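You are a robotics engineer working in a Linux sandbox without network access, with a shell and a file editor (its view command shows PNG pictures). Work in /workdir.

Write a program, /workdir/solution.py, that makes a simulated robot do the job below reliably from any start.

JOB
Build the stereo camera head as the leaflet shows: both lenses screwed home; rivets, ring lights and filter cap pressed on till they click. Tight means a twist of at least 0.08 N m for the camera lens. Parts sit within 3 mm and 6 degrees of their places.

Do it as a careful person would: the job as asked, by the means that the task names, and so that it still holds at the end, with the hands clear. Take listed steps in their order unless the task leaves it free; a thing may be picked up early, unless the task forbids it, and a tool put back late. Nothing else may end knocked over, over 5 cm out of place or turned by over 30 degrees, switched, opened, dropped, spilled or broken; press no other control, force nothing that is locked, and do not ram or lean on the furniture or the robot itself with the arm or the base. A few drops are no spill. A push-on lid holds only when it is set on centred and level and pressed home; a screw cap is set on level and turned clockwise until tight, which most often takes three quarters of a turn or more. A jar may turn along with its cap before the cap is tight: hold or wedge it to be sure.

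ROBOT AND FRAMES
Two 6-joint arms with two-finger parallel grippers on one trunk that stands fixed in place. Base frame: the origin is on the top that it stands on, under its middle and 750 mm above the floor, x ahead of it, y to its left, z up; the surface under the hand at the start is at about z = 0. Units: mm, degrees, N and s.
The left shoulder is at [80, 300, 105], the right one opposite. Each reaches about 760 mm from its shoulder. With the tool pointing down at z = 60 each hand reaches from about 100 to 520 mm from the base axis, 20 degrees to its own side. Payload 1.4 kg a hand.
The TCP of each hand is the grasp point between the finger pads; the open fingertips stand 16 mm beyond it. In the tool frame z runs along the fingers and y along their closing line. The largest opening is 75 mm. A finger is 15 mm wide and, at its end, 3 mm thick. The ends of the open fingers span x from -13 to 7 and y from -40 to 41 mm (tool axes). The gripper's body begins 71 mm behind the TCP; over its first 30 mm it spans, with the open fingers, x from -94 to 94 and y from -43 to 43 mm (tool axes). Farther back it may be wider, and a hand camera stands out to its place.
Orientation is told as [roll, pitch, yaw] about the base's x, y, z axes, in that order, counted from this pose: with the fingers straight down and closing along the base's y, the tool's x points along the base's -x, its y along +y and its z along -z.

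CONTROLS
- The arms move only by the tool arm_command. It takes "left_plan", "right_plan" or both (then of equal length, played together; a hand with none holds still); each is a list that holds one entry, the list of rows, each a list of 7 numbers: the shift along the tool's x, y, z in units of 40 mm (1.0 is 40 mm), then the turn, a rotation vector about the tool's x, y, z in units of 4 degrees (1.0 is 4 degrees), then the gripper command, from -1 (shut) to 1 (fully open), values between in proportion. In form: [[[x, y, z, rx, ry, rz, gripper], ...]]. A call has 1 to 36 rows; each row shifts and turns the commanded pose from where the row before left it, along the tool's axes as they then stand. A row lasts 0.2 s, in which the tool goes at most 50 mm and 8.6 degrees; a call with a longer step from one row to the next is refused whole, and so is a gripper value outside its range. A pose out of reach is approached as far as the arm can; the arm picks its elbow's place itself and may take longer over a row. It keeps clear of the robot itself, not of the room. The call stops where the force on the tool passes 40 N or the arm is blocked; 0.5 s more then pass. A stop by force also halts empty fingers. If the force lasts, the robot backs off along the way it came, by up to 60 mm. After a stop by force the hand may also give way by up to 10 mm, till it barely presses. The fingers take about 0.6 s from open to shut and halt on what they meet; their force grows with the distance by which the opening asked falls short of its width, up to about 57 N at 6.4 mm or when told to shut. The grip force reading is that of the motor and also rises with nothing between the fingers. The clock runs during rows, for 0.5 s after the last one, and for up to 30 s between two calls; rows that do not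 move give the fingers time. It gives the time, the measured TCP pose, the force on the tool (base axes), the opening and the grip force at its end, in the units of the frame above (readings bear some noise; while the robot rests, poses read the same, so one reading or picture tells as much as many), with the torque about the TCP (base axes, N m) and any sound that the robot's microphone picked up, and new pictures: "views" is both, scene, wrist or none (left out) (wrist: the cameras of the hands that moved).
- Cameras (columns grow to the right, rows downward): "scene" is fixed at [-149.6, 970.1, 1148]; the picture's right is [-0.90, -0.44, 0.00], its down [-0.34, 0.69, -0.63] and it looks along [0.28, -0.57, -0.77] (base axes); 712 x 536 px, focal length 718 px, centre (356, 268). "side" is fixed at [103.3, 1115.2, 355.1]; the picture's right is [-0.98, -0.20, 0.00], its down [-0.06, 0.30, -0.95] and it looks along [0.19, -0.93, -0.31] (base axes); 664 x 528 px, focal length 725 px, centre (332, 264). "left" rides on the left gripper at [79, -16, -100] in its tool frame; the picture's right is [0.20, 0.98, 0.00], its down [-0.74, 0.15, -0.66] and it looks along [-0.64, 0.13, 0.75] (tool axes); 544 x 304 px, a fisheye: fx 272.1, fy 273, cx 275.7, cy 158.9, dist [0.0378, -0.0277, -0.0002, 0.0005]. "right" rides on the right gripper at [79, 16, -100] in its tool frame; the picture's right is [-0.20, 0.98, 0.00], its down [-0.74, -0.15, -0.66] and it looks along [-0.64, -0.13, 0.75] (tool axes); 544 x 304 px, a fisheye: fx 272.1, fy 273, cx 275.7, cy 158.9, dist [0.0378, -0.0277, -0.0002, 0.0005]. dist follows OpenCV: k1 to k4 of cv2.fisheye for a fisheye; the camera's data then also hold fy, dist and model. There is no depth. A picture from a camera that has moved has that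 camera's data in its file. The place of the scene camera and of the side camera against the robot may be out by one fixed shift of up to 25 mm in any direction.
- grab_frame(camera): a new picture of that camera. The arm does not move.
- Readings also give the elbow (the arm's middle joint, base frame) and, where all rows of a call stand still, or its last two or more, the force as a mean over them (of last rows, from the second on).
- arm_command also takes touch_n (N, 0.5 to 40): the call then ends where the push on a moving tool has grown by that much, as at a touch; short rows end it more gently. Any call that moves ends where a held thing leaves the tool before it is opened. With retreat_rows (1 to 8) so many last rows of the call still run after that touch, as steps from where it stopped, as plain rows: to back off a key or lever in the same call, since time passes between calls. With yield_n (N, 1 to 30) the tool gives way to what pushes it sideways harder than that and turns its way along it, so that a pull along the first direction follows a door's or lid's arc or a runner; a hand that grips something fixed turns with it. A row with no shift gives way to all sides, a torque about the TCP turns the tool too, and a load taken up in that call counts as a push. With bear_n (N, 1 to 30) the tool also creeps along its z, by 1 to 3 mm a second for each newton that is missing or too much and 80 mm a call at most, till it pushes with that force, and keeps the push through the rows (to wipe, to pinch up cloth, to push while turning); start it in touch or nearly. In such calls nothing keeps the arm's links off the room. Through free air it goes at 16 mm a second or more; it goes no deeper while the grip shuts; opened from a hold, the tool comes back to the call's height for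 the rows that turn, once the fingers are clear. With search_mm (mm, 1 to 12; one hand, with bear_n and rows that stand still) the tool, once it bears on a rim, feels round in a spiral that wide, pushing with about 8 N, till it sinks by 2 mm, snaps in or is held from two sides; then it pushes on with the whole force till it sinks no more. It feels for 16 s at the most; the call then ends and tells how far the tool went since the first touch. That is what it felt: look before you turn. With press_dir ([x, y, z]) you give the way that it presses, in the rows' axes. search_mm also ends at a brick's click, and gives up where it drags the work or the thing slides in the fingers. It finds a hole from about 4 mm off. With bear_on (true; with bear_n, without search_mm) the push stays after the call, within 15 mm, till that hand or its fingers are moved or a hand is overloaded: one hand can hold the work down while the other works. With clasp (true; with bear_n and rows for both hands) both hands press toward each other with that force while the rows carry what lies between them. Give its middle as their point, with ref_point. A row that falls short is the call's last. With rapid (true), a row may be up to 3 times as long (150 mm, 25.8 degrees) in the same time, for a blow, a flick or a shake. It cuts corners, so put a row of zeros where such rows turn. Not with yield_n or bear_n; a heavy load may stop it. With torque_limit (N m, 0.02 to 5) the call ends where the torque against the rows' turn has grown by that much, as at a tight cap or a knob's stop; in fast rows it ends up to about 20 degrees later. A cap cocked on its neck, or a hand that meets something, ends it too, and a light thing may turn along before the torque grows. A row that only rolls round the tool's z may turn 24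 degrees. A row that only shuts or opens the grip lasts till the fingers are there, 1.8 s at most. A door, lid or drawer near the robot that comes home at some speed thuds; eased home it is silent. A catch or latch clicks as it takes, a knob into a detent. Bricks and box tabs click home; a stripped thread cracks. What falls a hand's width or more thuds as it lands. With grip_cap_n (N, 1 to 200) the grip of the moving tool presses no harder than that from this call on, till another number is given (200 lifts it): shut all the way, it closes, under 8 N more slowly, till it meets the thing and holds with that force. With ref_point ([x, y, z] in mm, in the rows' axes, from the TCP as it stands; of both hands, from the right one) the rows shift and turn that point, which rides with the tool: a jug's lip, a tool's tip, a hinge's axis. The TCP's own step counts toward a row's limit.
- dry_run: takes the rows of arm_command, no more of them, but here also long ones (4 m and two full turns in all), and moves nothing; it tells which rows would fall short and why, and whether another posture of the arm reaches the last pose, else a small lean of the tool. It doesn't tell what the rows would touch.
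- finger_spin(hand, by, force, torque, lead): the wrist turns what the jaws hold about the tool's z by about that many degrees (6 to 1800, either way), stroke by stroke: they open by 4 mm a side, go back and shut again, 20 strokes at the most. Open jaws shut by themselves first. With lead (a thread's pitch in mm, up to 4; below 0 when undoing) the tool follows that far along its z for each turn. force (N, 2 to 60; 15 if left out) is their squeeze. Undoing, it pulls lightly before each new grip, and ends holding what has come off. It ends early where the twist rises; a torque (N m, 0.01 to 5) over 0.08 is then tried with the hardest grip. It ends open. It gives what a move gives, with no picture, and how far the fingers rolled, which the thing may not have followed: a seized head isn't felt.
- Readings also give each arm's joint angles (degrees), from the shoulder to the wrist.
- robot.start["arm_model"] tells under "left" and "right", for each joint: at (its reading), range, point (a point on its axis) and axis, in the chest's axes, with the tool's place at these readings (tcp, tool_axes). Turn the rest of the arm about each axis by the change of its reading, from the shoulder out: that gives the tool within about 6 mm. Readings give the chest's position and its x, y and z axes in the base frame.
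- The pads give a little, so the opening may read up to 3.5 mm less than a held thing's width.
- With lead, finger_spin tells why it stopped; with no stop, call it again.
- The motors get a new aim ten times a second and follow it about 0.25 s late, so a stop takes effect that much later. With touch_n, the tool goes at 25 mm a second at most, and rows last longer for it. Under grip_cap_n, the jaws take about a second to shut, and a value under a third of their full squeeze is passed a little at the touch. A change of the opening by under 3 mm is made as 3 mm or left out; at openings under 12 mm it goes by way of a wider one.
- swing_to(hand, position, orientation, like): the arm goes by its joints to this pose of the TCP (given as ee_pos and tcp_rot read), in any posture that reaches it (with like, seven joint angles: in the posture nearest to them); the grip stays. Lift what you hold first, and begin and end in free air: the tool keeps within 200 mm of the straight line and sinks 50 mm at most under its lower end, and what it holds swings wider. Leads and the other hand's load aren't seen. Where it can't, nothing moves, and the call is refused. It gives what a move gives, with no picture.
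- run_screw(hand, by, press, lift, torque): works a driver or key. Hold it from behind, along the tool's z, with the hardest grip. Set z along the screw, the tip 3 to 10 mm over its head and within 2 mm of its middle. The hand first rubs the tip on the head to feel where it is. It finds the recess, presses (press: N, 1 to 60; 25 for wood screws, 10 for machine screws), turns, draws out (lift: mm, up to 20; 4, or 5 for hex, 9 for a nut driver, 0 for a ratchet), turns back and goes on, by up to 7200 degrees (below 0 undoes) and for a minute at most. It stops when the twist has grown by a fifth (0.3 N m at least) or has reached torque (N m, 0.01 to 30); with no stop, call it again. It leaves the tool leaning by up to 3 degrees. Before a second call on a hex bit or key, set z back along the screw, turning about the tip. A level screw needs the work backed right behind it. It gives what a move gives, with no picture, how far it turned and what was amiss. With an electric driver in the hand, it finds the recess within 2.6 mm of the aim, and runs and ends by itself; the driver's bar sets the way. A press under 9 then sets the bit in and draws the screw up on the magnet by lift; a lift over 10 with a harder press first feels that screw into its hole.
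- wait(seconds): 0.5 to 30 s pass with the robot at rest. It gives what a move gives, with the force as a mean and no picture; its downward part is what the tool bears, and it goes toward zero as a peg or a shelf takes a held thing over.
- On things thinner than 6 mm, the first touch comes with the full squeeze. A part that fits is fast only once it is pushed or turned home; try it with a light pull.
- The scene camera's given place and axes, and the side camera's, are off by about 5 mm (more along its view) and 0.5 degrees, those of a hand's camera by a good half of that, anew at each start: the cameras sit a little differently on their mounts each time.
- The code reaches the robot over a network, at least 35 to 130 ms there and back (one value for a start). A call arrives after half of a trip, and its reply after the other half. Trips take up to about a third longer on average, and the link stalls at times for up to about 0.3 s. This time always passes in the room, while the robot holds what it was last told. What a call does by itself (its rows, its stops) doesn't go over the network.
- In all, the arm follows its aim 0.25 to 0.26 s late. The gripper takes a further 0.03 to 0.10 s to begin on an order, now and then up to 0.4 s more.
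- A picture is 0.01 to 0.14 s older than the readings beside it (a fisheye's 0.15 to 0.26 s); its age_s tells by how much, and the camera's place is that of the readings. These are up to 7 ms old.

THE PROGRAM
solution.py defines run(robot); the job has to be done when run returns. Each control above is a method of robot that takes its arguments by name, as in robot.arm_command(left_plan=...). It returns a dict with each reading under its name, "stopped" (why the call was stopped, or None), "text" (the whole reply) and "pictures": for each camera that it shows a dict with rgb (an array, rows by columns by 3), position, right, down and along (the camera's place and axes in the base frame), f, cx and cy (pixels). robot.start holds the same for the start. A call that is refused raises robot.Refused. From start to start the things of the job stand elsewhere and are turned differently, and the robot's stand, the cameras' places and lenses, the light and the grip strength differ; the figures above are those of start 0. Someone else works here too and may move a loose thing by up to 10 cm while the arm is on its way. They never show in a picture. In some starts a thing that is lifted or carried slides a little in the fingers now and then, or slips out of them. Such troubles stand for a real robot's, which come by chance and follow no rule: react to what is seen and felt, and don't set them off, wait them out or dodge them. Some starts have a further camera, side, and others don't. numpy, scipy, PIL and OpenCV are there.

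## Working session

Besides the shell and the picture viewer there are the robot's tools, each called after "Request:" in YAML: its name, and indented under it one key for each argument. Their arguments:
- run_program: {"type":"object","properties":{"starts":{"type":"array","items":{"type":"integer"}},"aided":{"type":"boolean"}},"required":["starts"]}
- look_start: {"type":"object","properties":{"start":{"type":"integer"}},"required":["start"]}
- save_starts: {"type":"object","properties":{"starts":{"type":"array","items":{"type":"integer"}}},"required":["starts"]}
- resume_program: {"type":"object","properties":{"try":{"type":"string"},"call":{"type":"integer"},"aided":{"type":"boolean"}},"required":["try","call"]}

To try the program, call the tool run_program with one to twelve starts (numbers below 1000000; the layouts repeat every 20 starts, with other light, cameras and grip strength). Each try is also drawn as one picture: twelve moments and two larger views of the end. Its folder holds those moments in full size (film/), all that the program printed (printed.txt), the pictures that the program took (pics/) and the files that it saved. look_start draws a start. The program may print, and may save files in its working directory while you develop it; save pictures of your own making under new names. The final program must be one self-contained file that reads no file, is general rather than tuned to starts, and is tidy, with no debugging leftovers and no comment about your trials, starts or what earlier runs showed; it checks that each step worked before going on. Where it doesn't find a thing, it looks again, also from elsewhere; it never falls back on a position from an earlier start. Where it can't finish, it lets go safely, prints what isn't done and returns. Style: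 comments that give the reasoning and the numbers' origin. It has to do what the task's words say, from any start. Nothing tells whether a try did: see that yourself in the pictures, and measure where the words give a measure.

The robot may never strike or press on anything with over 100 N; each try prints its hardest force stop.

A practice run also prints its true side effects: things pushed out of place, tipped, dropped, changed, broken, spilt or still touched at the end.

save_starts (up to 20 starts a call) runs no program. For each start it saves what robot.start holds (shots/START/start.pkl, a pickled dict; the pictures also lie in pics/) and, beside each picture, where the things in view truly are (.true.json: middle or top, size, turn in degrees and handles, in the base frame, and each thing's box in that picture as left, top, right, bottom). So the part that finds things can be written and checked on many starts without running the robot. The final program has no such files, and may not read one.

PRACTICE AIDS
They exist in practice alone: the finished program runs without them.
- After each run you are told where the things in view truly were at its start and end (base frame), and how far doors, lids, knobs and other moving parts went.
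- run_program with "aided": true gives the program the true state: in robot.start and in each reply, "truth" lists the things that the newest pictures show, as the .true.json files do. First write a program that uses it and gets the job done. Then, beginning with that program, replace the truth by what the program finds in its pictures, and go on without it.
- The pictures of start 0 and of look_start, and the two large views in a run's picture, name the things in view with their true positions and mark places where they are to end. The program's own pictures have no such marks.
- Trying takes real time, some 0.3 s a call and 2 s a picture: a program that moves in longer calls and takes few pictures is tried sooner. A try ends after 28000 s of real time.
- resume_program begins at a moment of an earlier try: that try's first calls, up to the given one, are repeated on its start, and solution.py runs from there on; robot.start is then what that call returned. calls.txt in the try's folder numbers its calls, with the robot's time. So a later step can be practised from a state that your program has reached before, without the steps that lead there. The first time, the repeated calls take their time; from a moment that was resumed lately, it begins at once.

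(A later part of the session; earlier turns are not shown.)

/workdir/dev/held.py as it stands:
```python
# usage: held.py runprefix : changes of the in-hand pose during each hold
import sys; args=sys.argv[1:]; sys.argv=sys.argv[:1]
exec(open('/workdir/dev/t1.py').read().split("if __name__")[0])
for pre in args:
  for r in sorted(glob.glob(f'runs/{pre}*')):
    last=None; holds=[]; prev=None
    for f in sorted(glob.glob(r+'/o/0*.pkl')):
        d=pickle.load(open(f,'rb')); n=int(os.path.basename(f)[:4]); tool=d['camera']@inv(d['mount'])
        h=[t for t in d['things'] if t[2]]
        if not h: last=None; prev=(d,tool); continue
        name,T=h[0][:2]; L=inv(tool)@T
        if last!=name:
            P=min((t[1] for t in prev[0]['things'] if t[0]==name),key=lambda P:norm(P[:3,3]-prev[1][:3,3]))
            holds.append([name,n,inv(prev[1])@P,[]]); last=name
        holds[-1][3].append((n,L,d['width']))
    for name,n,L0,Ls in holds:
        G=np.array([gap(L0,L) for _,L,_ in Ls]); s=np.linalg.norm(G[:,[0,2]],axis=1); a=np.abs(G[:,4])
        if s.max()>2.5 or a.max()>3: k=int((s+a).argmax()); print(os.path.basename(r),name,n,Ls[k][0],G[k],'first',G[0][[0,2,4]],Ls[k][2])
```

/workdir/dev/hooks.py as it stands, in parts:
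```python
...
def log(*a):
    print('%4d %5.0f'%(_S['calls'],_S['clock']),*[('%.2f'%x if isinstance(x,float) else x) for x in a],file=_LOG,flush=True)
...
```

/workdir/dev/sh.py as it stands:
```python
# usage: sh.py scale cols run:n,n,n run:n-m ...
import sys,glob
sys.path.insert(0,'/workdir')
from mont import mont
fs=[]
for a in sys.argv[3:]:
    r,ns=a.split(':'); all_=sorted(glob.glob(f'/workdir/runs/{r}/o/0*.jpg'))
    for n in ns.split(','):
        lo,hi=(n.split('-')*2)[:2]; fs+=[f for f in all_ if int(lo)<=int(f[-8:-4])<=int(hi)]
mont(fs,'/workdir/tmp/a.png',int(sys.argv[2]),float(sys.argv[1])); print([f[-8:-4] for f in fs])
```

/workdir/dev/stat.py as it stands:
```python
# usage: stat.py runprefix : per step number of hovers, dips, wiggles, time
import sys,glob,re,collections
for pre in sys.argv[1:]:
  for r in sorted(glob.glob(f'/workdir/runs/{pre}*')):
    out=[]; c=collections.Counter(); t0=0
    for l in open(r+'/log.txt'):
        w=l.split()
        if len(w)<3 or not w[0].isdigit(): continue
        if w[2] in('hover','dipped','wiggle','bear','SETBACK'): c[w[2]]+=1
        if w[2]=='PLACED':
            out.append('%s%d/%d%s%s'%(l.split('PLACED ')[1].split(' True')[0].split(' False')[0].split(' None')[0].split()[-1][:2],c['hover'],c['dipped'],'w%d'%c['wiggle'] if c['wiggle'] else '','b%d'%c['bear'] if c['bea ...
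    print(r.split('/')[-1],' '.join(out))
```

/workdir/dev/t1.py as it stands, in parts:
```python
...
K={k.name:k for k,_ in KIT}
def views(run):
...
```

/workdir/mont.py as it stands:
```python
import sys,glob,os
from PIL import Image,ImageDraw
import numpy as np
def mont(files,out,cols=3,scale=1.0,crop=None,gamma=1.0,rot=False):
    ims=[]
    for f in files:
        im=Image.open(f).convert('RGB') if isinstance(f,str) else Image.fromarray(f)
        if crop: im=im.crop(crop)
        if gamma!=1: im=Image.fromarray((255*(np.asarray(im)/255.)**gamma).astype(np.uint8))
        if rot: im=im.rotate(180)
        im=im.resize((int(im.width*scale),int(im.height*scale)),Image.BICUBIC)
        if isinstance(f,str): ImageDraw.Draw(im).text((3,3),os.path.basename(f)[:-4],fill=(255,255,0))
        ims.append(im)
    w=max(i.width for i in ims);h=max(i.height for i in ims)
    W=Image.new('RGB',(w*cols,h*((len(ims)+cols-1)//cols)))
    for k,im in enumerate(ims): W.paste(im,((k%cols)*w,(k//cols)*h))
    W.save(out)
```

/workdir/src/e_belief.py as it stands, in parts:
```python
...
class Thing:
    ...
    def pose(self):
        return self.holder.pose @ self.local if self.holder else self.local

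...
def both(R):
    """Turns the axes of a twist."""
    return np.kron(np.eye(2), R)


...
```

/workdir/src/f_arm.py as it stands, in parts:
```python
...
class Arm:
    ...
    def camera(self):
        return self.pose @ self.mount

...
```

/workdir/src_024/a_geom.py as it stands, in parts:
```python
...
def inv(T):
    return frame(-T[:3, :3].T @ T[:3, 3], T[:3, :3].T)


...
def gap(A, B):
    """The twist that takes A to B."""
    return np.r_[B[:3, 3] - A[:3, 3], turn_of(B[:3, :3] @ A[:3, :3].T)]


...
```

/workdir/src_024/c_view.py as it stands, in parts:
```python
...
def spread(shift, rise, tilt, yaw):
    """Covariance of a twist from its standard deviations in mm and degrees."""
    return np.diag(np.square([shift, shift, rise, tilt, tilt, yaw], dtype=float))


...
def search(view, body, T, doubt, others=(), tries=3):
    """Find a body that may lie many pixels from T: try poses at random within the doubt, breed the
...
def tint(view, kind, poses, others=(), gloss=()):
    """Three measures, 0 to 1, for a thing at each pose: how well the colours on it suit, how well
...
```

```bash
cd /workdir && grep -v -E ' share |head pan' runs/025_start42/log.txt | awk '$1>=640 && $1<=690' | grep -v '!!'; python dev/sh.py 1 2 025_start42:666-688; ls runs/025_start42/o | awk '$1>"0660" && $1<"0705"' | tr '\n' ' '
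```

```text
 640  1102 bear 12 [-0.73 -1.16  0.75 -0.19  0.08 -0.01] [-0.27, -0.27, 11.03]
 641  1103 bear 16 [-0.76 -0.97  0.06 -0.21  0.22  0.09] [-0.86, -0.53, 15.1]
 642  1105 bear 20 [-0.62 -0.78 -1.15 -0.19  0.08  0.09] [0.0, 0.57, 19.02]
 646  1110 PLACED ring light True [-0.03 -0.27  0.25  0.06 -0.12  0.  ] 46.05
 646  1110 STATE before 14 wall 3278.51 cpu 60.08
 646  1110 grasp ring light 97.35 0 80.00 0.24
 654  1121 at grasp [ 0.56  0.54  2.88 -0.23  0.25 -0.09]
 657  1126 at grasp [-0.14  0.73  1.07 -0.07  0.1   0.01]
 658  1128 gripped 46.40 54.30
 660  1130 in hand [ 0.12  0.31 18.57] 0.52
 660  1130 seat cost 1.27 62.61
 663  1135 STATE over 14 wall 3345.54 cpu 61.30
 667  1143 hover 0.65 [ 0.06  0.94  6.22  0.53 -0.17 -0.1 ]
 671  1152 hover 0.81 [-0.37  1.08  6.17  0.32  0.14 -0.18]
 675  1160 hover 1.03 [-0.48  1.29  6.1   0.34 -0.1  -0.08]
 676  1162 dipped [-0.73  1.36  5.41 -0.9   0.17 -0.18] [0.9, 0.07, 19.24]
 680  1170 hover 2.35 [-0.96 -1.46  5.88  0.24  0.13 -0.02]
 684  1178 hover 4.33 [-1.2  -3.61  5.21 -0.47 -0.03 -0.01]
 688  1186 SETBACK the ring light has slid in the fingers
['0667', '0671', '0675', '0680', '0684', '0688']
0660.jpg 0660.pkl 0663.jpg 0663.pkl 0667.jpg 0667.pkl 0671.jpg 0671.pkl 0675.jpg 0675.pkl 0680.jpg 0680.pkl 0684.jpg 0684.pkl 0688.jpg 0688.pkl 0700.jpg 0700.pkl 0703.jpg 0703.pkl 
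```

```bash
cd /workdir && python dev/sh.py 0.75 2 025_start42:660,663,667,675,684,688
```

```text
['0660', '0663', '0667', '0675', '0684', '0688']
```

View /workdir/tmp/a.png

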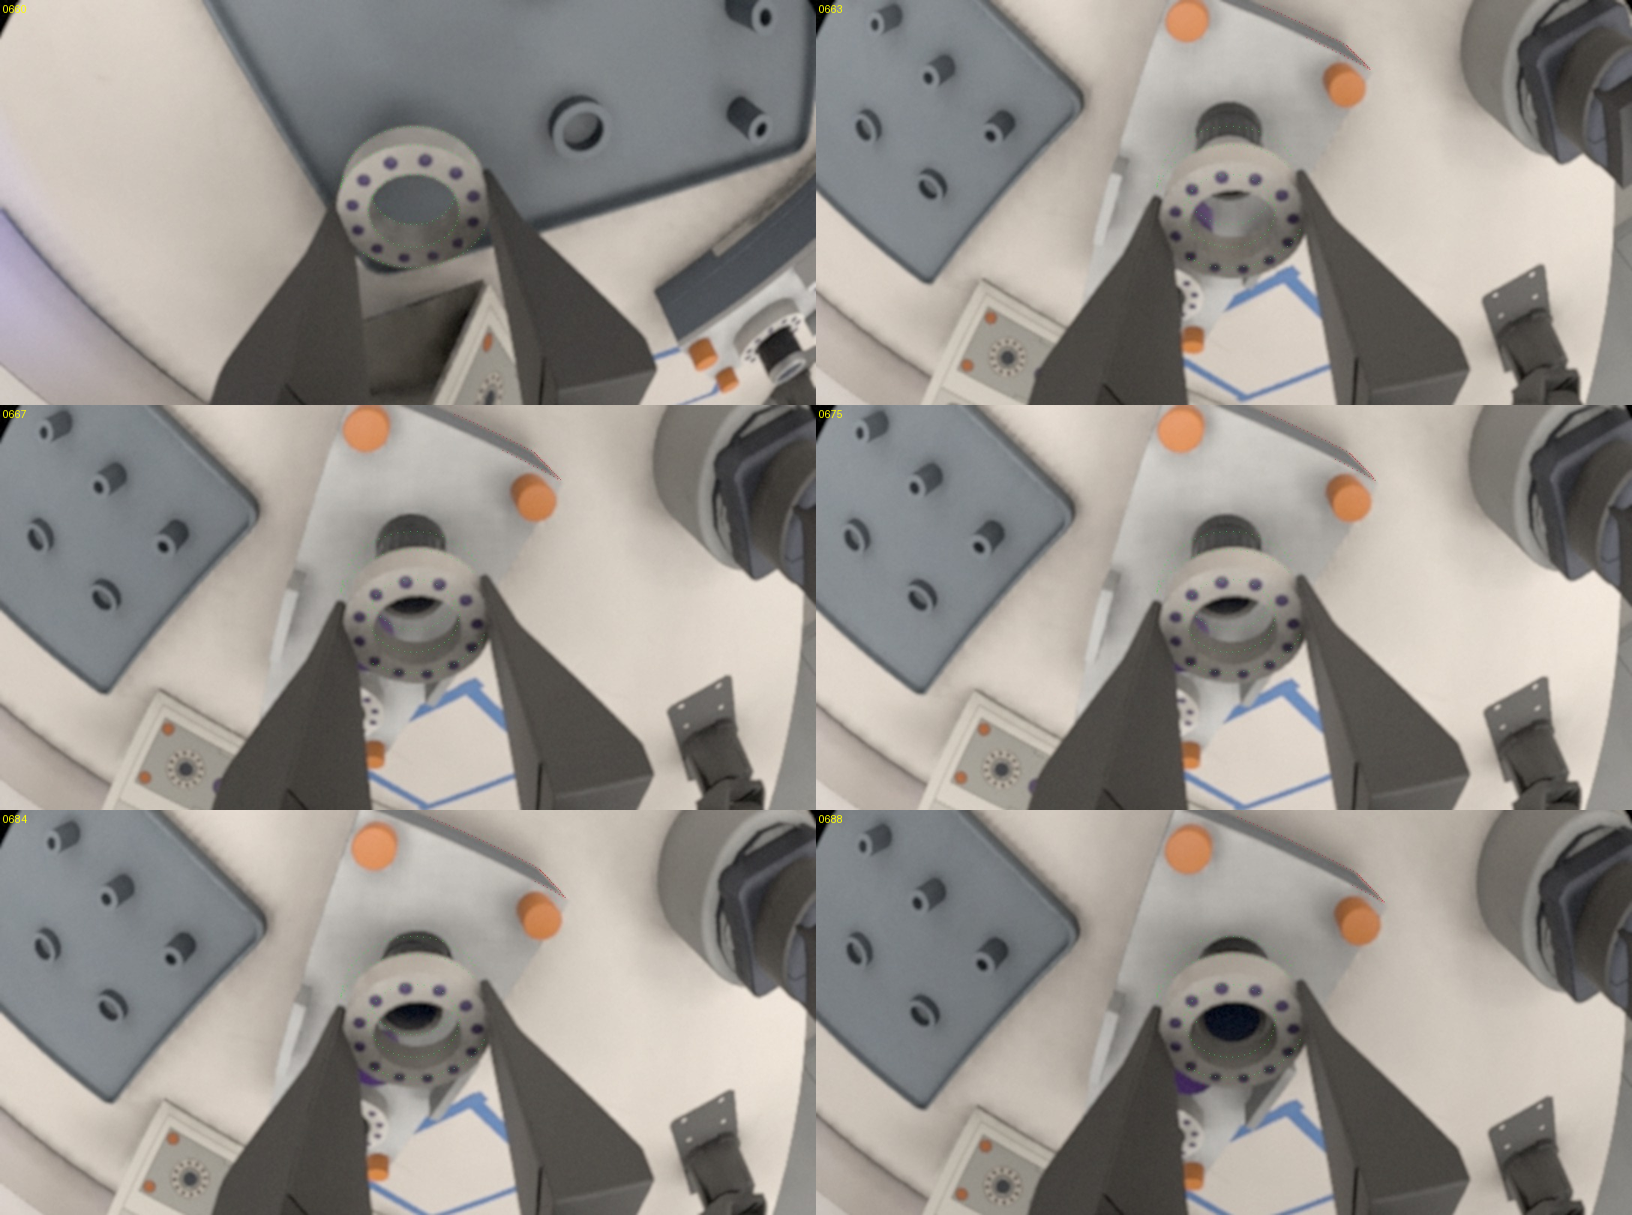

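```bash
cd /workdir && awk '$1>=658 && $1<=690' runs/025_start42/log.txt | grep -E 'ring|stray' | grep -v '  \. '; python dev/zo.py 2 3 190,50,350,210 025_start42:660,663,667,675,684,688
```

```text
 660  1130     ring light share 0.75 n 72 tint 0.68 0.28 [-0.12  1.05  0.37 -0.24  0.19  0.  ]
 663  1135     ring light share 0.24 n 72 tint 0.77 0.10 [-0.11 -0.19 -0.22  0.16 -0.43  0.  ]
 667  1143     ring light share 0.23 n 70 tint 0.75 0.10 [-0.26 -0.02 -0.22  0.31 -0.3  -0.  ]
 671  1152     ring light share 0.21 n 70 tint 0.77 0.09 [-0.21 -0.06 -0.2   0.21 -0.41 -0.  ]
 675  1160     ring light share 0.23 n 71 tint 0.77 0.10 [-0.25 -0.1  -0.16  0.22 -0.37  0.  ]
 680  1170     ring light share 0.26 n 73 tint 0.78 0.09 [-0.29 -0.02 -0.16  0.18 -0.37  0.  ]
 684  1178     ring light share 0.27 n 72 tint 0.76 0.09 [-0.23 -0.16 -0.09  0.06 -0.61  0.01]
 688  1186     ring light share 0.25 n 64 tint 0.72 0.05 [-0.15 -0.06 -0.18  0.15 -0.42  0.01]
 688  1186 SETBACK the ring light has slid in the fingers
```

View /workdir/tmp/a.png

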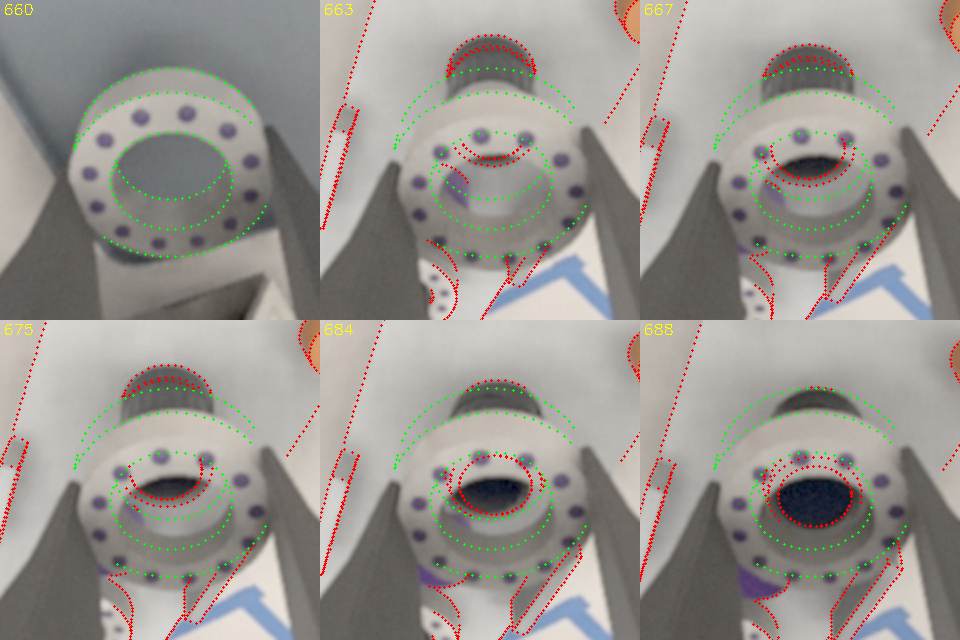

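```bash
cd /workdir && cat dev/common.py dev/held.py | head -80; python dev/sh.py 0.75 2 025_start42:700,703
```

```text
import glob,json,os,pickle,sys,time
import numpy as np
from PIL import Image
np.set_printoptions(precision=2,suppress=True,linewidth=220)
sys.path.insert(0,'/workdir')
from mont import mont
for _f in sorted(glob.glob('/workdir/src/*.py')): exec(compile(open(_f).read(),_f,'exec'))
def loadpic(png):
    p=json.load(open(png[:-4]+'.json')); p['rgb']=np.asarray(Image.open(png).convert('RGB')); return p
def overlay(view,items,s=3,crop=None,gamma=0.65,pad=25):
    im=(255*(view.rgb/255)**gamma).astype(np.uint8)
    im=cv2.resize(im,None,fx=s,fy=s,interpolation=cv2.INTER_CUBIC); allu=[]
    for it in items:
        body,T=it[:2]; col=it[2] if len(it)>2 else (255,0,0)
        p,t,w=view.outline(body,T,[i[:2] for i in items if i[0] is not body or i[1] is not T])
        if not len(p): continue
        uv,n=view.traces(T,p,t); allu.append(uv.reshape(-1,2))
        for u in uv[:,1::2].reshape(-1,2):
            x,y=((u+0.5)*s-0.5).round().astype(int); im[y,x]=col
            if s>=3: im[y,min(x+1,im.shape[1]-1)]=col; im[min(y+1,im.shape[0]-1),x]=col
    if crop=='auto' and allu:
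        u=np.concatenate(allu); crop=(*np.maximum(u.min(0)-pad,0),*(u.max(0)+pad))
    if crop is not None and crop!='auto':
        c=[int(v*s) for v in crop]; im=im[c[1]:c[3],c[0]:c[2]]
    return np.ascontiguousarray(im)
def mount0(h):
    s=1 if h=='left' else -1
    R=np.c_[[0.203*s,0.979,0],[-0.739,0.153*s,-0.657],[-0.643,0.133*s,0.754]]
    return frame([78.7,-16.2*s,-100],Rotation.from_matrix(R).as_matrix())
def rpose(r,h):
    return frame(r[h+'_ee_pos'],Rotation.from_euler('xyz',r[h+'_tcp_rot'],degrees=True).as_matrix()@FINGERS_DOWN)
def logviews(run,h):
    log=pickle.load(open(f'/workdir/runs/{run}/log.pkl','rb')); E=[e['r'] for e in log if h in e['r'].get('pictures',{})]
    r=[r for r in E if r[h+'_grip_width']>70]
    Ms=[]
    for x in r[:5]:
        v=View(x['pictures'][h],mount0(h)); f=search(v,Fingers(x[h+'_grip_width']),np.eye(4),np.diag(np.square([2.5,2.5,2.5,.3,.3,.3]))); Ms.append((f.share,f.pose))
    M=inv(max(Ms,key=lambda a:a[0])[1])@mount0(h)
    out=[]
    for x in E:
        v=View(x['pictures'][h],rpose(x,h)@M); v.mask(Fingers(x[h+"_grip_width"],0.8).hulls,inv(M)); v.blind[256:]=True; v.r=x; v.M=M; out.append(v)
    return out,[(round(a,2),gap(np.eye(4),b)) for a,b in Ms]
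def camdoubt(view,T,mm=5,deg=2.5):
    # object twist caused by tool error about the TCP
    tcp=(view.camera@inv(view.M))[:3,3]; d=T[:3,3]-tcp
    A=np.eye(6); A[:3,3:]=-np.array([[0,-d[2],d[1]],[d[2],0,-d[0]],[-d[1],d[0],0]])*np.pi/180
    return A@spread(mm,mm,deg,deg)@A.T
def truth(run,name):
    s=int(run.split('start')[1])%20; T={}
    for f in glob.glob(f'/workdir/shots/{s}/pics/*.true.json'):
        for t in json.load(open(f))['things']:
            if t['name']==name: T[tuple(t['centre'])]=flat(*t['centre'][:2],t['foot_top_z'][0],t['yaw'])
    return list(T.values())
def bundle(make,D,free,items,rounds=(3,2,2,1.5),sig=3.0):
    """items: [view,T,doubt,prior,others]"""
    D=dict(D); D0=dict(D)
    for reach in rounds:
        B=make(D); Bp=[make({**D,k:D[k]+1e-3}) for k in free]
        H=np.eye(len(free))/sig**2; g=np.array([D0[k]-D[k] for k in free])/sig**2; shares=[]
        for it in items:
            v,T,doubt,prior,others=it
            f=refine(v,B,T,doubt,others,prior=prior,reaches=(reach,reach)); it[1]=T=f.pose; shares.append(f.share)
            p,t,w=v.outline(B,T,others)
            if len(p)<8: continue
            uv,n=v.traces(T,p,t); o,s=nearest_steps(v,uv,n,reach)
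            Jp=np.einsum('nk,nkj->nj',n.mean(1),pixel_slopes(v,T,p.mean(1))); Jd=[]
            eye=(inv(T)@v.camera)[:3,3]
            for b in Bp:
                p2=b.seen_from(eye)[0]; d=np.linalg.norm(p[:,None,1]-p2[None,:,1],axis=-1); k=d.argmin(1)
                Jd.append(np.where(d.min(1)<0.01,((v.project(apply(T,p2[k]))-uv)*n).sum(-1).mean(1)/1e-3,0))
            Jd=np.array(Jd).T; W=w*s**2/(s**2+16)/0.25/(1+(o/(0.7*reach))**2)**2
            S=np.linalg.inv(doubt); Hpp=Jp.T@(Jp*W[:,None])+S; Hdp=Jd.T@(Jp*W[:,None]); gp=Jp.T@(W*o)+S@gap(T,prior)
            H+=Jd.T@(Jd*W[:,None])-Hdp@np.linalg.solve(Hpp,Hdp.T); g+=Jd.T@(W*o)-Hdp@np.linalg.solve(Hpp,gp)
        d=np.linalg.solve(H,g); sd=np.sqrt(np.diag(np.linalg.inv(H)))
        for k,x in zip(free,d): D[k]+=x
    print(' '.join(f'{k}={D[k]:.2f}({s:.2f})' for k,s in zip(free,sd)),'share %.2f'%np.mean(shares))
    return D
def plots(panels,cols,out='/workdir/tmp/a.png',w=260,h=200):
    """panels: list of (title,[(x,y,colour)])"""
    ims=[]
['0700', '0703']
```

View /workdir/tmp/a.png

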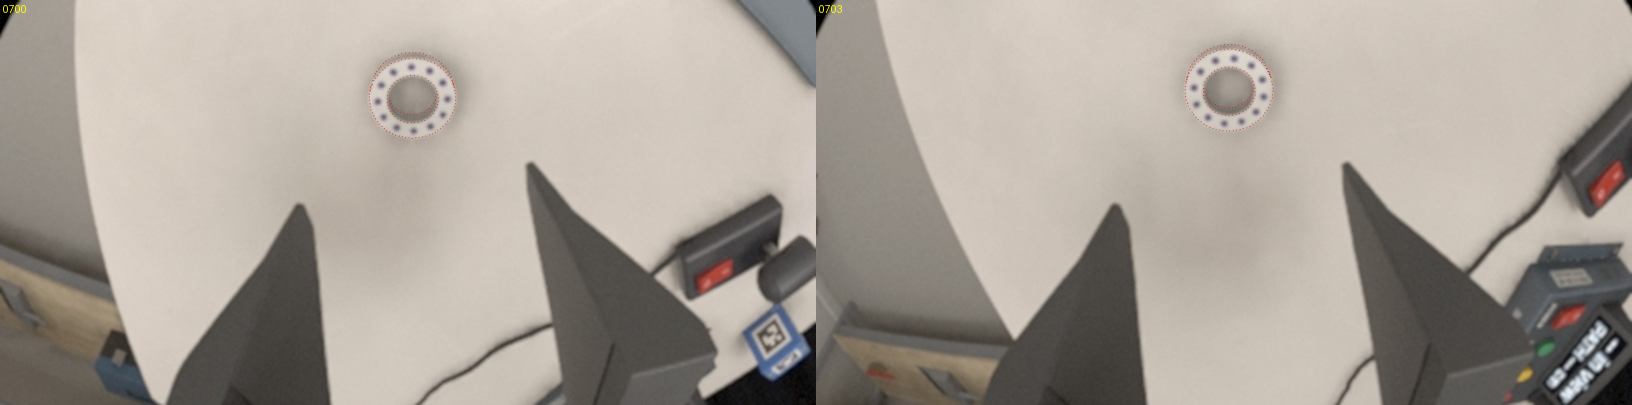

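```bash
cd /workdir && cat dev/zo.py; cat dev/snapstat.py | head -30; ls runs/025_start42/pics | tail -5
```

```text
# usage: zo.py scale cols x0,y0,x1,y1 run:n,n ...   zoomed crops with the believed outlines
import sys; args=sys.argv[1:]; sys.argv=sys.argv[:1]
exec(open('/workdir/dev/t1.py').read().split("if __name__")[0])
sc=float(args[0]); x0,y0,x1,y1=map(int,args[2].split(',')); ims=[]
for a in args[3:]:
    r,ns=a.split(':'); V={n:(v,d) for n,v,d in views(r)}
    for n in ns.split(','):
        lo,hi=(n.split('-')*2)[:2]
        for k,(v,d) in V.items():
            if int(lo)<=k<=int(hi):
                im=cv2.resize((255*(v.rgb[y0:y1,x0:x1]/255)**0.5).astype(np.uint8),None,fx=sc,fy=sc,interpolation=cv2.INTER_CUBIC)
                for name,T,held,_ in d['things']:
                    others=[(K[b].body,P) for b,P,_,_ in d['things'] if P is not T and norm(P[:3,3]-T[:3,3])<160]
                    p,tg,w=v.outline(K[name].body if held else K[name].stowed,T,others)
                    if len(p):
                        u=((v.project(apply(T,p[:,1::2].reshape(-1,3)))-[x0,y0]+0.5)*sc-0.5).round().astype(int)
                        for q in u: cv2.circle(im,(int(q[0]),int(q[1])),1,(0,255,0) if held else (255,0,0),-1)
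                cv2.putText(im,str(k),(3,14),0,0.5,(255,255,0)); ims.append(im)
mont(ims,'/workdir/tmp/a.png',int(args[1]))
import sys,re,glob,collections
for f in sorted(glob.glob('/workdir/runs/%s_start*/log.txt'%sys.argv[1])):
    out=[];last=None;snap=False
    for l in open(f):
        if 'heard: snap' in l: snap=True
        if 'heard: pop' in l: out.append('POP')
        m=re.search(r' bear (\d+) ',l)
        if m:
            last=m.group(1)
            if snap: out.append(last); snap=False; last=None
        m=re.search(r'PLACED (rivet|filter cap|ring light)',l)
        if m:
            if last: out.append('(%s%s)'%(last,'+late' if snap else ' none'))
            out.append(m.group(1).split()[0][:3]+' |'); snap=False; last=None
    print(f.split('/')[-2],' '.join(out))
781_right.png
785_right.json
785_right.png
793_right.json
793_right.png
```

```bash
cd /workdir && sed -n 1,30p dev/t1.py; cat > dev/t9.py <<'E'
import sys; args=sys.argv[1:]; sys.argv=sys.argv[:1]
exec(open('/workdir/dev/t1.py').read().split("if __name__")[0])
for n,v,d in views('025_start42'):
    if 660<=n<=690:
        for name,T,held,_ in d['things']:
            if held:
                tool=v.camera@inv(d['mount']); axes=both(tool[:3,:3]); wide=np.diag(np.square([12, 0.5, 7, 1.5, 10, 1.5]))
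                f=search(v,K[name].body,T,spread(1,1,1,1)+axes@wide@axes.T,[])
                print(n,name,round(f.share,2),f.count,gap(inv(tool)@T,inv(tool)@f.pose),[x[0].round(2) for x in tint(v,K[name],f.pose[None])])
E
python dev/t9.py
```

```text
exec(open('/workdir/dev/common.py').read())
K={k.name:k for k,_ in KIT}
def views(run):
    calls=[int(l.split()[0]) for l in open(f'runs/{run}/calls.txt') if 'grab_frame' in l]
    pics=sorted((x for x in glob.glob(f'runs/{run}/pics/*.png') if not os.path.basename(x).startswith('000')),key=lambda x:int(os.path.basename(x).split('_')[0]))
    M=dict(zip(calls[-len(pics):],pics))
    for f in sorted(glob.glob(f'runs/{run}/o/0*.pkl')):
        d=pickle.load(open(f,'rb')); n=int(os.path.basename(f)[:4])
        g=[M[n]] if n in M else []
        if not g: continue
        v=View(loadpic(g[0]),d['camera']); v.blind[256:]=True; v.mask(Fingers(d['width'],0.8).hulls,inv(d['mount'])); v.white=d['white']
        yield n,v,d
if __name__=='__main__':
  res={}
  for run in sys.argv[1:]:
    for n,v,d in views(run):
        for name,T,held,_ in d['things']:
            k=K[name]; others=[(K[a].body,P) for a,P,_,_ in d['things'] if P is not T and norm(P[:3,3]-T[:3,3])<160]
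            if norm(T[:3,3]-v.camera[:3,3])>260+1.5*k.size: continue
            f=refine(v,k.body,T,spread(.5,.5,.5,.5),others)
            if f.share<0.55 or f.count<10: continue
            a,b,c=tint(v,k,f.pose[None],others); res.setdefault(name,[]).append((a[0],b[0],c[0],f.share,f.count))
  for name,r in res.items():
    r=np.array(r); print(name,len(r)); print('  on',np.percentile(r[:,0],[0,5,25,50]),' apart',np.percentile(r[:,1],[0,5,25,50]),'share',np.percentile(r[:,3],[5,25,50]),'n',np.percentile(r[:,4],[0,5,25,50]))
660 ring light 0.75 72 [-0.02  0.01 -0.   -0.05 -0.01  0.  ] [np.float64(0.1), np.float64(0.28), np.float64(0.92)]
663 ring light 0.71 68 [-6.32 -0.1   0.8   0.26 -0.33  0.01] [np.float64(0.08), np.float64(0.13), np.float64(0.92)]
667 ring light 0.79 68 [-5.98 -0.08  0.31  0.32 -0.06 -0.  ] [np.float64(0.07), np.float64(0.13), np.float64(0.88)]
671 ring light 0.79 67 [-6.06 -0.03  0.41 -0.12 -0.01  0.  ] [np.float64(0.07), np.float64(0.14), np.float64(0.88)]
675 ring light 0.79 67 [-5.98 -0.05  0.38  0.12  0.2   0.  ] [np.float64(0.07), np.float64(0.15), np.float64(0.88)]
680 ring light 0.77 66 [-5.54  0.06 -0.08  0.11  1.33 -0.  ] [np.float64(0.07), np.float64(0.13), np.float64(0.88)]
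684 ring light 0.79 66 [-5.54  0.03 -0.11  0.38  1.4  -0.02] [np.float64(0.07), np.float64(0.13), np.float64(0.88)]
688 ring light 0.7 68 [-5.54 -0.03 -0.07  0.41  1.73  0.03] [np.float64(0.07), np.float64(0.13), np.float64(0.88)]
```

```bash
cd /workdir && python - <<'E'
import glob,re,collections
for f in sorted(glob.glob('runs/025_start*/log.txt')):
    held=None; out=[]
    for l in open(f):
        m=re.search(r' grasp ([a-z ]+?) [\d.]',l)
        if m and 'at grasp' not in l: name=m.group(1)
        if ' gripped ' in l: held=name
        if 'PLACED' in l or 'SETBACK' in l or 'STATE before' in l: held=None
        m=re.match(r'\s*(\d+)\s+\d+     ([a-z ]+) share ([\d.]+) n (\d+) tint ([\d.]+) ([\d.]+)',l)
        if m and m.group(2)==held and float(m.group(3))<0.45: out.append((m.group(1),held[:9],m.group(3),m.group(5)))
    print(f.split('/')[1],out)
E
```

```text
025_start40 []
025_start42 [('663', 'ring ligh', '0.24', '0.77'), ('667', 'ring ligh', '0.23', '0.75'), ('671', 'ring ligh', '0.21', '0.77'), ('675', 'ring ligh', '0.23', '0.77'), ('680', 'ring ligh', '0.26', '0.78'), ('684', 'ring ligh', '0.27', '0.76'), ('688', 'ring ligh', '0.25', '0.72')]
025_start43 []
025_start44 []
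025_start45 []
025_start46 []
025_start47 [('629', 'lens', '0.42', '0.46')]
025_start50 []
025_start52 []
025_start54 []
025_start55 []
025_start69 []
```

```bash
cd /workdir && python dev/stat.py 025; grep -v -E ' share |head pan' runs/025_start47/log.txt | awk '$1>=620 && $1<=645' | cut -c1-150; for s in 44 46; do echo == $s; grep -v -E ' share |head pan' runs/025_start$s/log.txt | awk '/PLACED face plate/{p=1} p{print} /PLACED rivet/{if(p)exit}' | cut -c1-130 | head -70; done
```

```text
025_start40 bo2/1 bo2/2 mo2/1 mo1/1 pr2/1 pl1/1 ri2/1b3 ri3/1w6b3 ri2/1b2 ri3/1w3b3 le3/1 le1/1 ca2/1b2 li1/1b4 li4/3w2b4
025_start42 bo3/1 bo1/1 mo2/1 mo2/1 pr2/1 pl2/1 ri4/2w3b3 ri2/1b3 ri2/1b2 ri2/1b3 le3/1 le3/1 ca3/1b1 li2/1b4 li7/2b4
025_start43 bo1/1 bo2/1 mo2/1 mo2/1 pr3/1 pl3/1w2 ri15/6w20b3 ri2/1w6b3 ri2/1b2 ri3/1b3 le2/1 le2/1 ca22/10b5 li1/1b4 li1/1b4
025_start44 bo1/1 bo1/1 mo2/1 mo2/1 pr4/4 pl3/1 ri13/7w72b3 ri3/1b3 ri0/0b3 ri2/1b3 ri6/2b3 le3/1 le2/1 ca4/2b2 li3/1b4 li2/1b4
025_start45 bo2/1 bo3/1 mo2/1 mo3/2 pr4/2
025_start46 bo4/3 bo2/1 mo6/5 mo4/2 pr4/3 pl3/1w1 ri42/17w40b3 ri1/1w6b3 ri3/1b3 ri5/2b3 le2/1 le3/1 ca3/1b6 ca0/0b2 li2/1b4 li3/1w3b4
025_start47 bo1/1 bo2/1 mo2/1 mo2/2 pr2/1 pl2/1 ri2/1b3 ri3/2w15b3 ri6/3w12b3 ri2/1b3 le2/1 le2/1 ca2/1b2 li1/1b4 li1/1b4
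025_start50 bo3/2 bo1/1 mo3/1 mo2/1 pr4/2 pl4/2w7 ri3/1b3 ri4/2b2 ri3/1b3 ri2/1b3 le2/1 le2/1 ca2/1b6 ca0/0b2 li2/1b4 li1/1b4
025_start52 bo2/1 bo1/1 mo2/1 mo2/1 pr4/2 pl4/2w20 ri2/1b3 ri2/1b3 ri2/1b2 ri2/1b2 le3/1 le2/1 ca2/1b6 li2/1b5 li2/1b4
025_start54 bo2/1 bo1/1 mo1/1 mo2/1 pr1/1 pl4/2w10 ri12/5w2b2 ri3/1w3b3 ri3/1b3 ri3/1b2 le2/1 le3/1 ca2/1b2 li2/2b4 li4/2b4
025_start55 bo2/1 bo1/1 mo2/1 mo3/1 pr2/1 pl4/2w1 ri2/1w6b2 ri6/3w8b4 ri6/2b3 ri2/1b3 le4/2 le1/1 ca6/2b2 li9/6b4 li1/1b4
025_start69 bo2/1 bo2/1 mo2/1 mo2/1 pr2/1 pl2/1w1 ri2/1b2 ri2/1w12b3 ri3/1b3 ri2/1b2 le3/1 le2/1 ca1/1b2 li2/1b5 li2/1b4
 620  1113 stroke 1125.00 0.18 21.00 25.70 20.00 -0.02
 625  1120 stroke 1145.00 0.19 21.00 25.70 20.50 -0.35
 629  1125 PLACED lens False [ 0. -0. -0.  0.  0. -0.] 49.10
 629  1125 STATE before 12 wall 3442.00 cpu 54.01
 629  1125 grasp filter cap 24.98 0 0.00 0.31
 637  1137 at grasp [-0.16  1.18 -0.67 -0.23 -0.21  0.01]
 638  1139 gripped 22.00 51.90
 640  1141 in hand [ 0.41  0.25 20.05] 0.90
 640  1141 seat cost 3.56 75.96
 643  1147 STATE over 12 wall 3498.44 cpu 55.18
== 44
 286   462 PLACED face plate True [ 0.75 -0.65 -0.23  0.04  0.04 -0.48] 42.07
 286   462 STATE before 6 wall 1232.35 cpu 28.90
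 286   462 grasp rivet 2.65 0 40.00 0.03
 291   472     stray 0.37 [-31.53   1.9    1.63  -0.34   0.02  -0.13]
 295   478 at grasp [-0.01  1.18  0.28 -0.02 -0.01 -0.24]
 296   480 gripped 13.30 49.80
 298   481 in hand [ 0.47  0.2  36.88] 1.74
 298   481 seat cost 76.23 91.15
 301   486 STATE over 6 wall 1290.15 cpu 31.26
 305   495 hover 0.51 [-0.47 -0.14  0.4  -0.21  0.29  0.06]
 309   503 hover 0.07 [0.05 0.81 3.63 0.27 0.11 0.19]
 313   511 hover 0.28 [-0.11  0.12  1.85  0.21  0.44 -0.11]
 314   514 dipped [-0.09 -0.21 -2.89 -0.68  0.26 -0.4 ] [0.13, -0.39, 0.39]
 315   515 sunk 36.50 [-0.49  1.84 11.55  0.46 -0.26 -0.18] level 41.36 [-0.12, 1.55, 3.44]
 316   517 wiggle 0 [ 0.13 -4.17 11.88 -0.83 -0.45 -0.16] [-0.06, 1.2, 1.05]
 317   518 wiggle 1 [ 0.67 -1.72 11.46 -0.31 -0.71 -0.05] [-0.14, -0.79, 2.04]
 318   520 wiggle 2 [-1.08 -5.94 12.52 -1.03 -0.47 -0.06] [0.15, 1.52, 0.55]
 319   521 wiggle 3 [ 3.25 -1.26 11.55 -0.06 -1.4  -0.13] [-0.36, -0.96, 0.9]
 320   523 wiggle 4 [-1.96 -4.68 11.59 -0.75 -0.25 -0.07] [0.98, 1.76, 1.59]
 321   525 wiggle 5 [ 5.02 -4.42 11.63 -0.63 -1.74 -0.1 ] [-1.12, 0.5, 0.53]
 322   526 wiggle 6 [ 0.46 -2.76 11.52 -0.2  -0.91 -0.05] [1.35, 1.35, 2.42]
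 323   528 wiggle 7 [ 4.62 -6.42 12.01 -1.04 -1.67 -0.1 ] [-2.17, 1.53, -0.06]
 324   529 wiggle 8 [ 1.57 -0.62 11.39  0.33 -1.16  0.16] [0.51, -0.99, 1.86]
 325   531 wiggle 9 [ 3.21 -7.09 12.13 -1.05 -1.47  0.09] [-0.27, 3.34, 0.61]
 326   532 wiggle 10 [ 3.51  1.17 11.65  0.78 -1.83  0.18] [-0.7, -1.27, 1.74]
 327   534 wiggle 11 [ 0.18 -6.56 12.5  -0.77 -1.26  0.28] [0.39, 3.28, 0.49]
 332   543     stray 0.56 [ 1.06  0.38 -0.71  0.49  0.02  0.95]
 332   543 hover 5.40 [-1.66  5.53  1.75  0.16 -0.2  -2.06]
 336   552 hover 0.13 [ 0.13  0.51  2.14  0.08 -0.11  0.3 ]
 337   554 dipped [ 0.26 -0.24 -4.02 -0.62 -0.21  0.01] [0.28, -0.34, 0.46]
 338   556 sunk 36.50 [ 0.46  0.3  11.3   0.39 -0.2  -0.3 ] level 41.10 [0.01, 1.08, 4.94]
 339   557 wiggle 0 [-0.86 -0.88 11.46  0.16 -0.03 -0.4 ] [0.77, 1.3, 4.03]
 340   559 wiggle 1 [ 1.61 -0.06 11.48  0.32 -0.51 -0.38] [-1.18, 0.95, 5.13]
 341   560 wiggle 2 [-1.69  1.   11.41  0.46  0.   -0.3 ] [1.39, 1.53, 4.61]
 342   562 wiggle 3 [ 2.72 -1.58 11.61 -0.04 -0.96 -0.56] [-0.98, 1.49, 3.81]
 343   564 wiggle 4 [ 0.3   0.79 11.33  0.53 -0.71 -0.58] [0.84, -0.1, 3.94]
 344   565 wiggle 5 [ 1.95 -3.1  11.88 -0.35 -0.91 -0.86] [-0.37, 2.84, 3.87]
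 345   567 wiggle 6 [ 1.97  0.87 11.31  0.55 -0.92 -0.97] [-0.42, -1.37, 3.86]
 346   568 wiggle 7 [-0.18 -2.91 12.   -0.29 -0.6  -0.77] [0.62, 4.17, 4.12]
 347   570 wiggle 8 [ 3.6   0.3  11.5   0.48 -1.22 -1.05] [-1.21, -1.48, 3.39]
 348   572 wiggle 9 [-1.86 -1.93 11.61 -0.04 -0.08 -1.  ] [1.21, 2.78, 3.64]
 349   573 wiggle 10 [ 3.33 -0.6  11.34  0.27 -1.15 -1.15] [-1.17, 0.23, 3.48]
 350   575 wiggle 11 [-1.11  0.19 11.38  0.4  -0.55 -1.18] [1.76, 0.52, 4.3]
 355   584 hover 1.05 [-0.79  0.35  1.91 -0.   -0.15  0.28]
 357   587 hover 0.20 [ 0.18  0.21  2.42  0.17  0.09 -0.13]
 358   589 dipped [-0.02 -0.56 -4.09 -0.74  0.08 -0.23] [0.08, -0.62, 0.33]
 359   591 sunk 36.50 [-0.48 -0.33 11.46 -0.01 -0.14 -0.22] level 41.25 [-0.23, 1.79, 4.96]
 360   592 wiggle 0 [ 1.35 -0.35 11.62  0.02 -0.43 -0.41] [-0.89, 0.07, 2.92]
 361   594 wiggle 1 [-1.33 -1.06 11.79 -0.12 -0.05 -0.22] [1.24, 0.53, 2.15]
 362   596 wiggle 2 [ 2.59 -1.37 11.72 -0.14 -0.75 -0.39] [-0.88, 0.53, 1.73]
 363   597 wiggle 3 [-0.34  0.34 11.52  0.11 -0.33 -0.41] [1.01, -0.37, 2.71]
 364   599 wiggle 4 [ 2.02 -3.07 11.71 -0.55 -0.7  -0.49] [-0.9, 0.62, 1.23]
 365   600 wiggle 5 [ 0.62  0.38 11.36  0.24 -0.62 -0.4 ] [0.34, -0.67, 3.93]
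 366   602 wiggle 6 [ 0.6  -3.04 11.82 -0.57 -0.61 -0.49] [-0.13, 3.35, 3.12]
 367   604 wiggle 7 [ 1.96  0.61 11.24  0.18 -1.03 -0.38] [-0.87, -1.63, 3.4]
 368   605 wiggle 8 [-1.19 -2.45 11.92 -0.48 -0.51 -0.4 ] [1.62, 3.53, 3.63]
 369   607 wiggle 9 [ 3.29 -0.41 11.44  0.01 -1.36 -0.57] [-1.83, 0.04, 2.7]
 370   608 wiggle 10 [-2.41 -1.35 11.68 -0.2  -0.39 -0.71] [1.07, 0.35, 2.06]
 371   610 wiggle 11 [ 3.12 -1.79 11.77 -0.18 -1.49 -0.86] [-2.58, 1.07, 2.06]
 375   617 hover 0.52 [-0.21  0.72  2.49 -0.03  0.16  0.04]
 377   620 hover 0.19 [-0.01  0.69  1.31  0.01 -0.09 -0.25]
 378   622 dipped [ 0.44 -0.43 -3.92 -0.8  -0.08 -0.25] [-0.01, -0.16, 0.01]
 379   624 sunk 36.50 [-0.18  0.02 11.21  0.02 -0.18 -0.05] level 41.01 [0.46, 1.93, 4.7]
 380   625 wiggle 0 [ 2.   -0.56 11.48 -0.03 -0.59 -0.13] [-1.17, 0.81, 2.57]
 381   627 wiggle 1 [-0.24  0.44 11.63  0.43 -0.23 -0.05] [0.94, 0.99, 3.66]
 382   628 wiggle 2 [ 1.35 -2.01 11.69 -0.12 -0.69  0.08] [-1.05, 2.68, 3.63]
 383   630 wiggle 3 [-0.24  1.3  11.54  0.76 -0.49  0.16] [1.25, -0.55, 4.13]
 384   632 wiggle 4 [-0.3  -2.57 11.67  0.07 -0.58  0.17] [0.42, 2.69, 2.95]
 385   633 wiggle 5 [ 1.12  3.36 11.56  1.53 -1.01  0.17] [-0.25, 0.04, 3.83]
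 386   635 wiggle 6 [-2.17 -2.14 11.54  0.43 -0.23  0.25] [1.12, 3.18, 3.2]
== 46
 343   563 PLACED face plate True [-0.49 -0.84  0.35 -0.44  0.08 -0.27] 42.65
 343   563 STATE before 6 wall 1418.86 cpu 35.81
 343   563 grasp rivet 0.11 0 0.00 0.18
 353   580 at grasp [ 0.15 -0.94 -0.27  0.05  0.28  0.04]
 354   582 gripped 13.30 57.00
 356   583 in hand [ 0.28 -0.25 37.99] 1.74
 356   583 seat cost 31.14 -9.37
 359   589 STATE over 6 wall 1479.09 cpu 37.03
 363   597 hover 0.95 [-0.75  0.08  2.26  0.01  0.   -0.2 ]
 365   600 hover 0.40 [-0.06  0.06  2.42 -0.02 -0.1  -0.02]
 366   603 dipped [-0.11  0.2  -1.19 -0.45  0.29  0.03] [0.29, -0.17, 0.25]
 369   608 hover 0.51 [ 0.42 -0.23  2.13  0.25  0.31 -0.18]
 373   616 hover 0.67 [-0.26 -0.1   2.47  0.12  0.15 -0.02]
 377   625 hover 1.58 [-1.23 -0.45  1.83 -0.14 -0.13  0.03]
 378   627 dipped [-1.72  0.    0.3  -0.23 -0.02  0.24] [-0.69, -0.85, 1.34]
 380   630 hover 0.37 [ 0.37 -0.6   2.03  0.13 -0.1   0.16]
 381   632 dipped [ 0.2  -1.07 -1.06 -0.33  0.19  0.21] [-0.3, -0.96, 0.13]
 385   640 hover 0.79 [-0.17  0.12  1.79 -0.08 -0.01 -0.1 ]
 389   648 hover 0.25 [ 0.24  0.9   1.71 -0.2  -0.03  0.12]
 390   651 dipped [-0.4   0.88 -3.04 -0.91  0.5   0.21] [-0.72, -0.76, -0.43]
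 391   652 sunk 36.50 [-0.41  0.46 12.44  0.24 -0.42  0.07] level 42.23 [1.51, 1.51, 4.38]
 392   654 wiggle 0 [ 0.93 -0.61 12.08  0.42 -1.06  0.03] [-0.15, 0.83, 3.18]
 393   656 wiggle 1 [-1.82  2.58 12.8   1.43 -1.13  0.26] [-0.01, -0.34, 0.2]
 394   657 wiggle 2 [-1.13 -1.1  12.14  1.13 -1.6   0.26] [1.26, 2.48, 2.66]
 395   659 wiggle 3 [ 0.35  4.09 12.75  2.54 -2.25  0.26] [-0.23, -0.95, 1.12]
 396   660 wiggle 4 [-0.84  0.76 12.21  2.22 -2.29  0.37] [1.97, 2.17, 3.27]
 397   662 wiggle 5 [ 2.19  2.37 12.12  3.18 -3.18  0.1 ] [-0.61, -0.48, 3.1]
 398   664 wiggle 6 [-3.27  0.27 12.47  3.18 -2.56  0.51] [3.64, 2.41, 3.62]
 399   665 wiggle 7 [ 1.28  0.75 12.16  3.71 -3.58  0.26] [-1.27, 0.67, 2.27]
 400   667 wiggle 8 [-3.96  2.79 12.86  4.25 -2.84  0.74] [1.78, 0.49, 0.07]
 401   668 wiggle 9 [ 0.63  0.19 12.    4.   -3.62  0.45] [-0.08, 2.34, 3.04]
 402   670 wiggle 10 [-3.42  4.65 12.69  5.18 -3.3   0.79] [1.67, -1.26, 2.87]
 403   672 wiggle 11 [-1.94  0.2  12.09  4.59 -3.71  0.82] [1.41, 2.4, 2.93]
 408   681 hover 2.82 [ 0.49 -2.8   1.91 -0.18  0.2  -0.72]
 410   684 hover 0.29 [-0.41 -0.06  2.4   0.43  0.17 -0.22]
 411   687 dipped [ 0.49 -0.08 -1.18  0.03  0.33  0.22] [-0.27, -0.32, 0.64]
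 415   695 hover 1.21 [-0.32 -0.75  0.6  -0.4   0.13  0.09]
 419   703 hover 0.88 [ 0.18 -0.81  0.04 -0.11  0.23  0.12]
 423   712 hover 2.35 [-0.39 -2.01  0.93 -0.25  0.27 -0.02]
 424   714 dipped [-0.36 -2.02  0.52 -0.46  0.2  -0.  ] [-0.43, -0.96, 2.99]
 428   722 hover 3.22 [-2.98 -1.26  1.25 -0.21  0.22 -0.1 ]
 432   730 hover 3.10 [-2.54 -1.75  0.84 -0.29  0.1  -0.11]
 436   739 hover 3.70 [-2.49 -2.6   0.84 -0.16  0.22 -0.12]
 437   741 dipped [-2.54 -2.85  0.65 -0.27  0.14 -0.12] [-0.04, -0.45, 2.66]
 437   741 SETBACK the rivet won't go in
 438   742 seat cost 30.69 -8.40
 439   744 SETBACK the right arm fell short
 442   747 seat cost 30.69 -8.40
 445   749 STATE over 6 wall 2001.77 cpu 44.96
 449   758 hover 0.76 [ 0.78 -0.29  2.38  0.23  0.08 -0.06]
 452   763 hover 0.13 [ 0.2   0.05  1.45  0.1  -0.14  0.11]
 453   766 dipped [-0.22  0.6  -0.6  -0.18  0.01  0.24] [0.01, -0.99, 0.59]
 457   774 hover 0.72 [ 0.34  0.97  2.07  0.25 -0.1  -0.25]
 461   782 hover 0.68 [-0.29 -0.15  2.26 -0.18 -0.    0.13]
 465   790 hover 0.45 [ 0.54  0.18  0.92 -0.12 -0.07  0.12]
 466   793 dipped [ 0.62  0.07 -1.01 -0.32 -0.03  0.14] [-0.19, -0.36, 0.31]
 470   800 hover 1.40 [-0.92 -0.97  1.35 -0.19 -0.13  0.01]
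 474   809 hover 1.27 [-0.35 -1.41  1.3  -0.15 -0.15  0.1 ]
 478   817 hover 1.17 [-0.34 -1.05  2.45  0.04  0.03  0.04]
 479   820 dipped [-0.78 -1.23  0.64 -0.4   0.41  0.09] [-1.32, -1.49, 1.47]
 483   828 hover 0.57 [-0.19  0.61  1.9   0.21  0.09 -0.09]
 487   836 hover 1.28 [-0.   -0.57  1.55  0.04  0.3  -0.15]
 491   844 hover 0.62 [ 0.65  0.19  2.6   0.19  0.08 -0.15]
 492   847 dipped [ 0.59 -0.61 -2.36 -0.66  0.51  0.13] [-0.29, -0.58, 0.22]
 493   848 sunk 36.50 [-0.53  1.21 12.46  0.83 -0.85  0.06] level 42.25 [-0.01, 1.82, 3.18]
 494   850 wiggle 0 [ 0.6  -1.06 12.56  1.19 -1.72  0.1 ] [0.51, 2.27, 3.53]
 495   852 wiggle 1 [-0.88  1.74 12.7   2.33 -2.19  0.11] [0.81, 0.74, 2.88]
 496   853 wiggle 2 [-0.08 -1.98 12.32  2.33 -2.81  0.09] [1.43, 2.93, 2.15]
 497   855 wiggle 3 [ 1.19  1.39 12.83  3.69 -3.83  0.  ] [-0.99, -0.89, 0.26]
 498   857 wiggle 4 [-1.94 -1.11 12.67  3.76 -4.03  0.2 ] [2.54, 3.29, 2.99]
```

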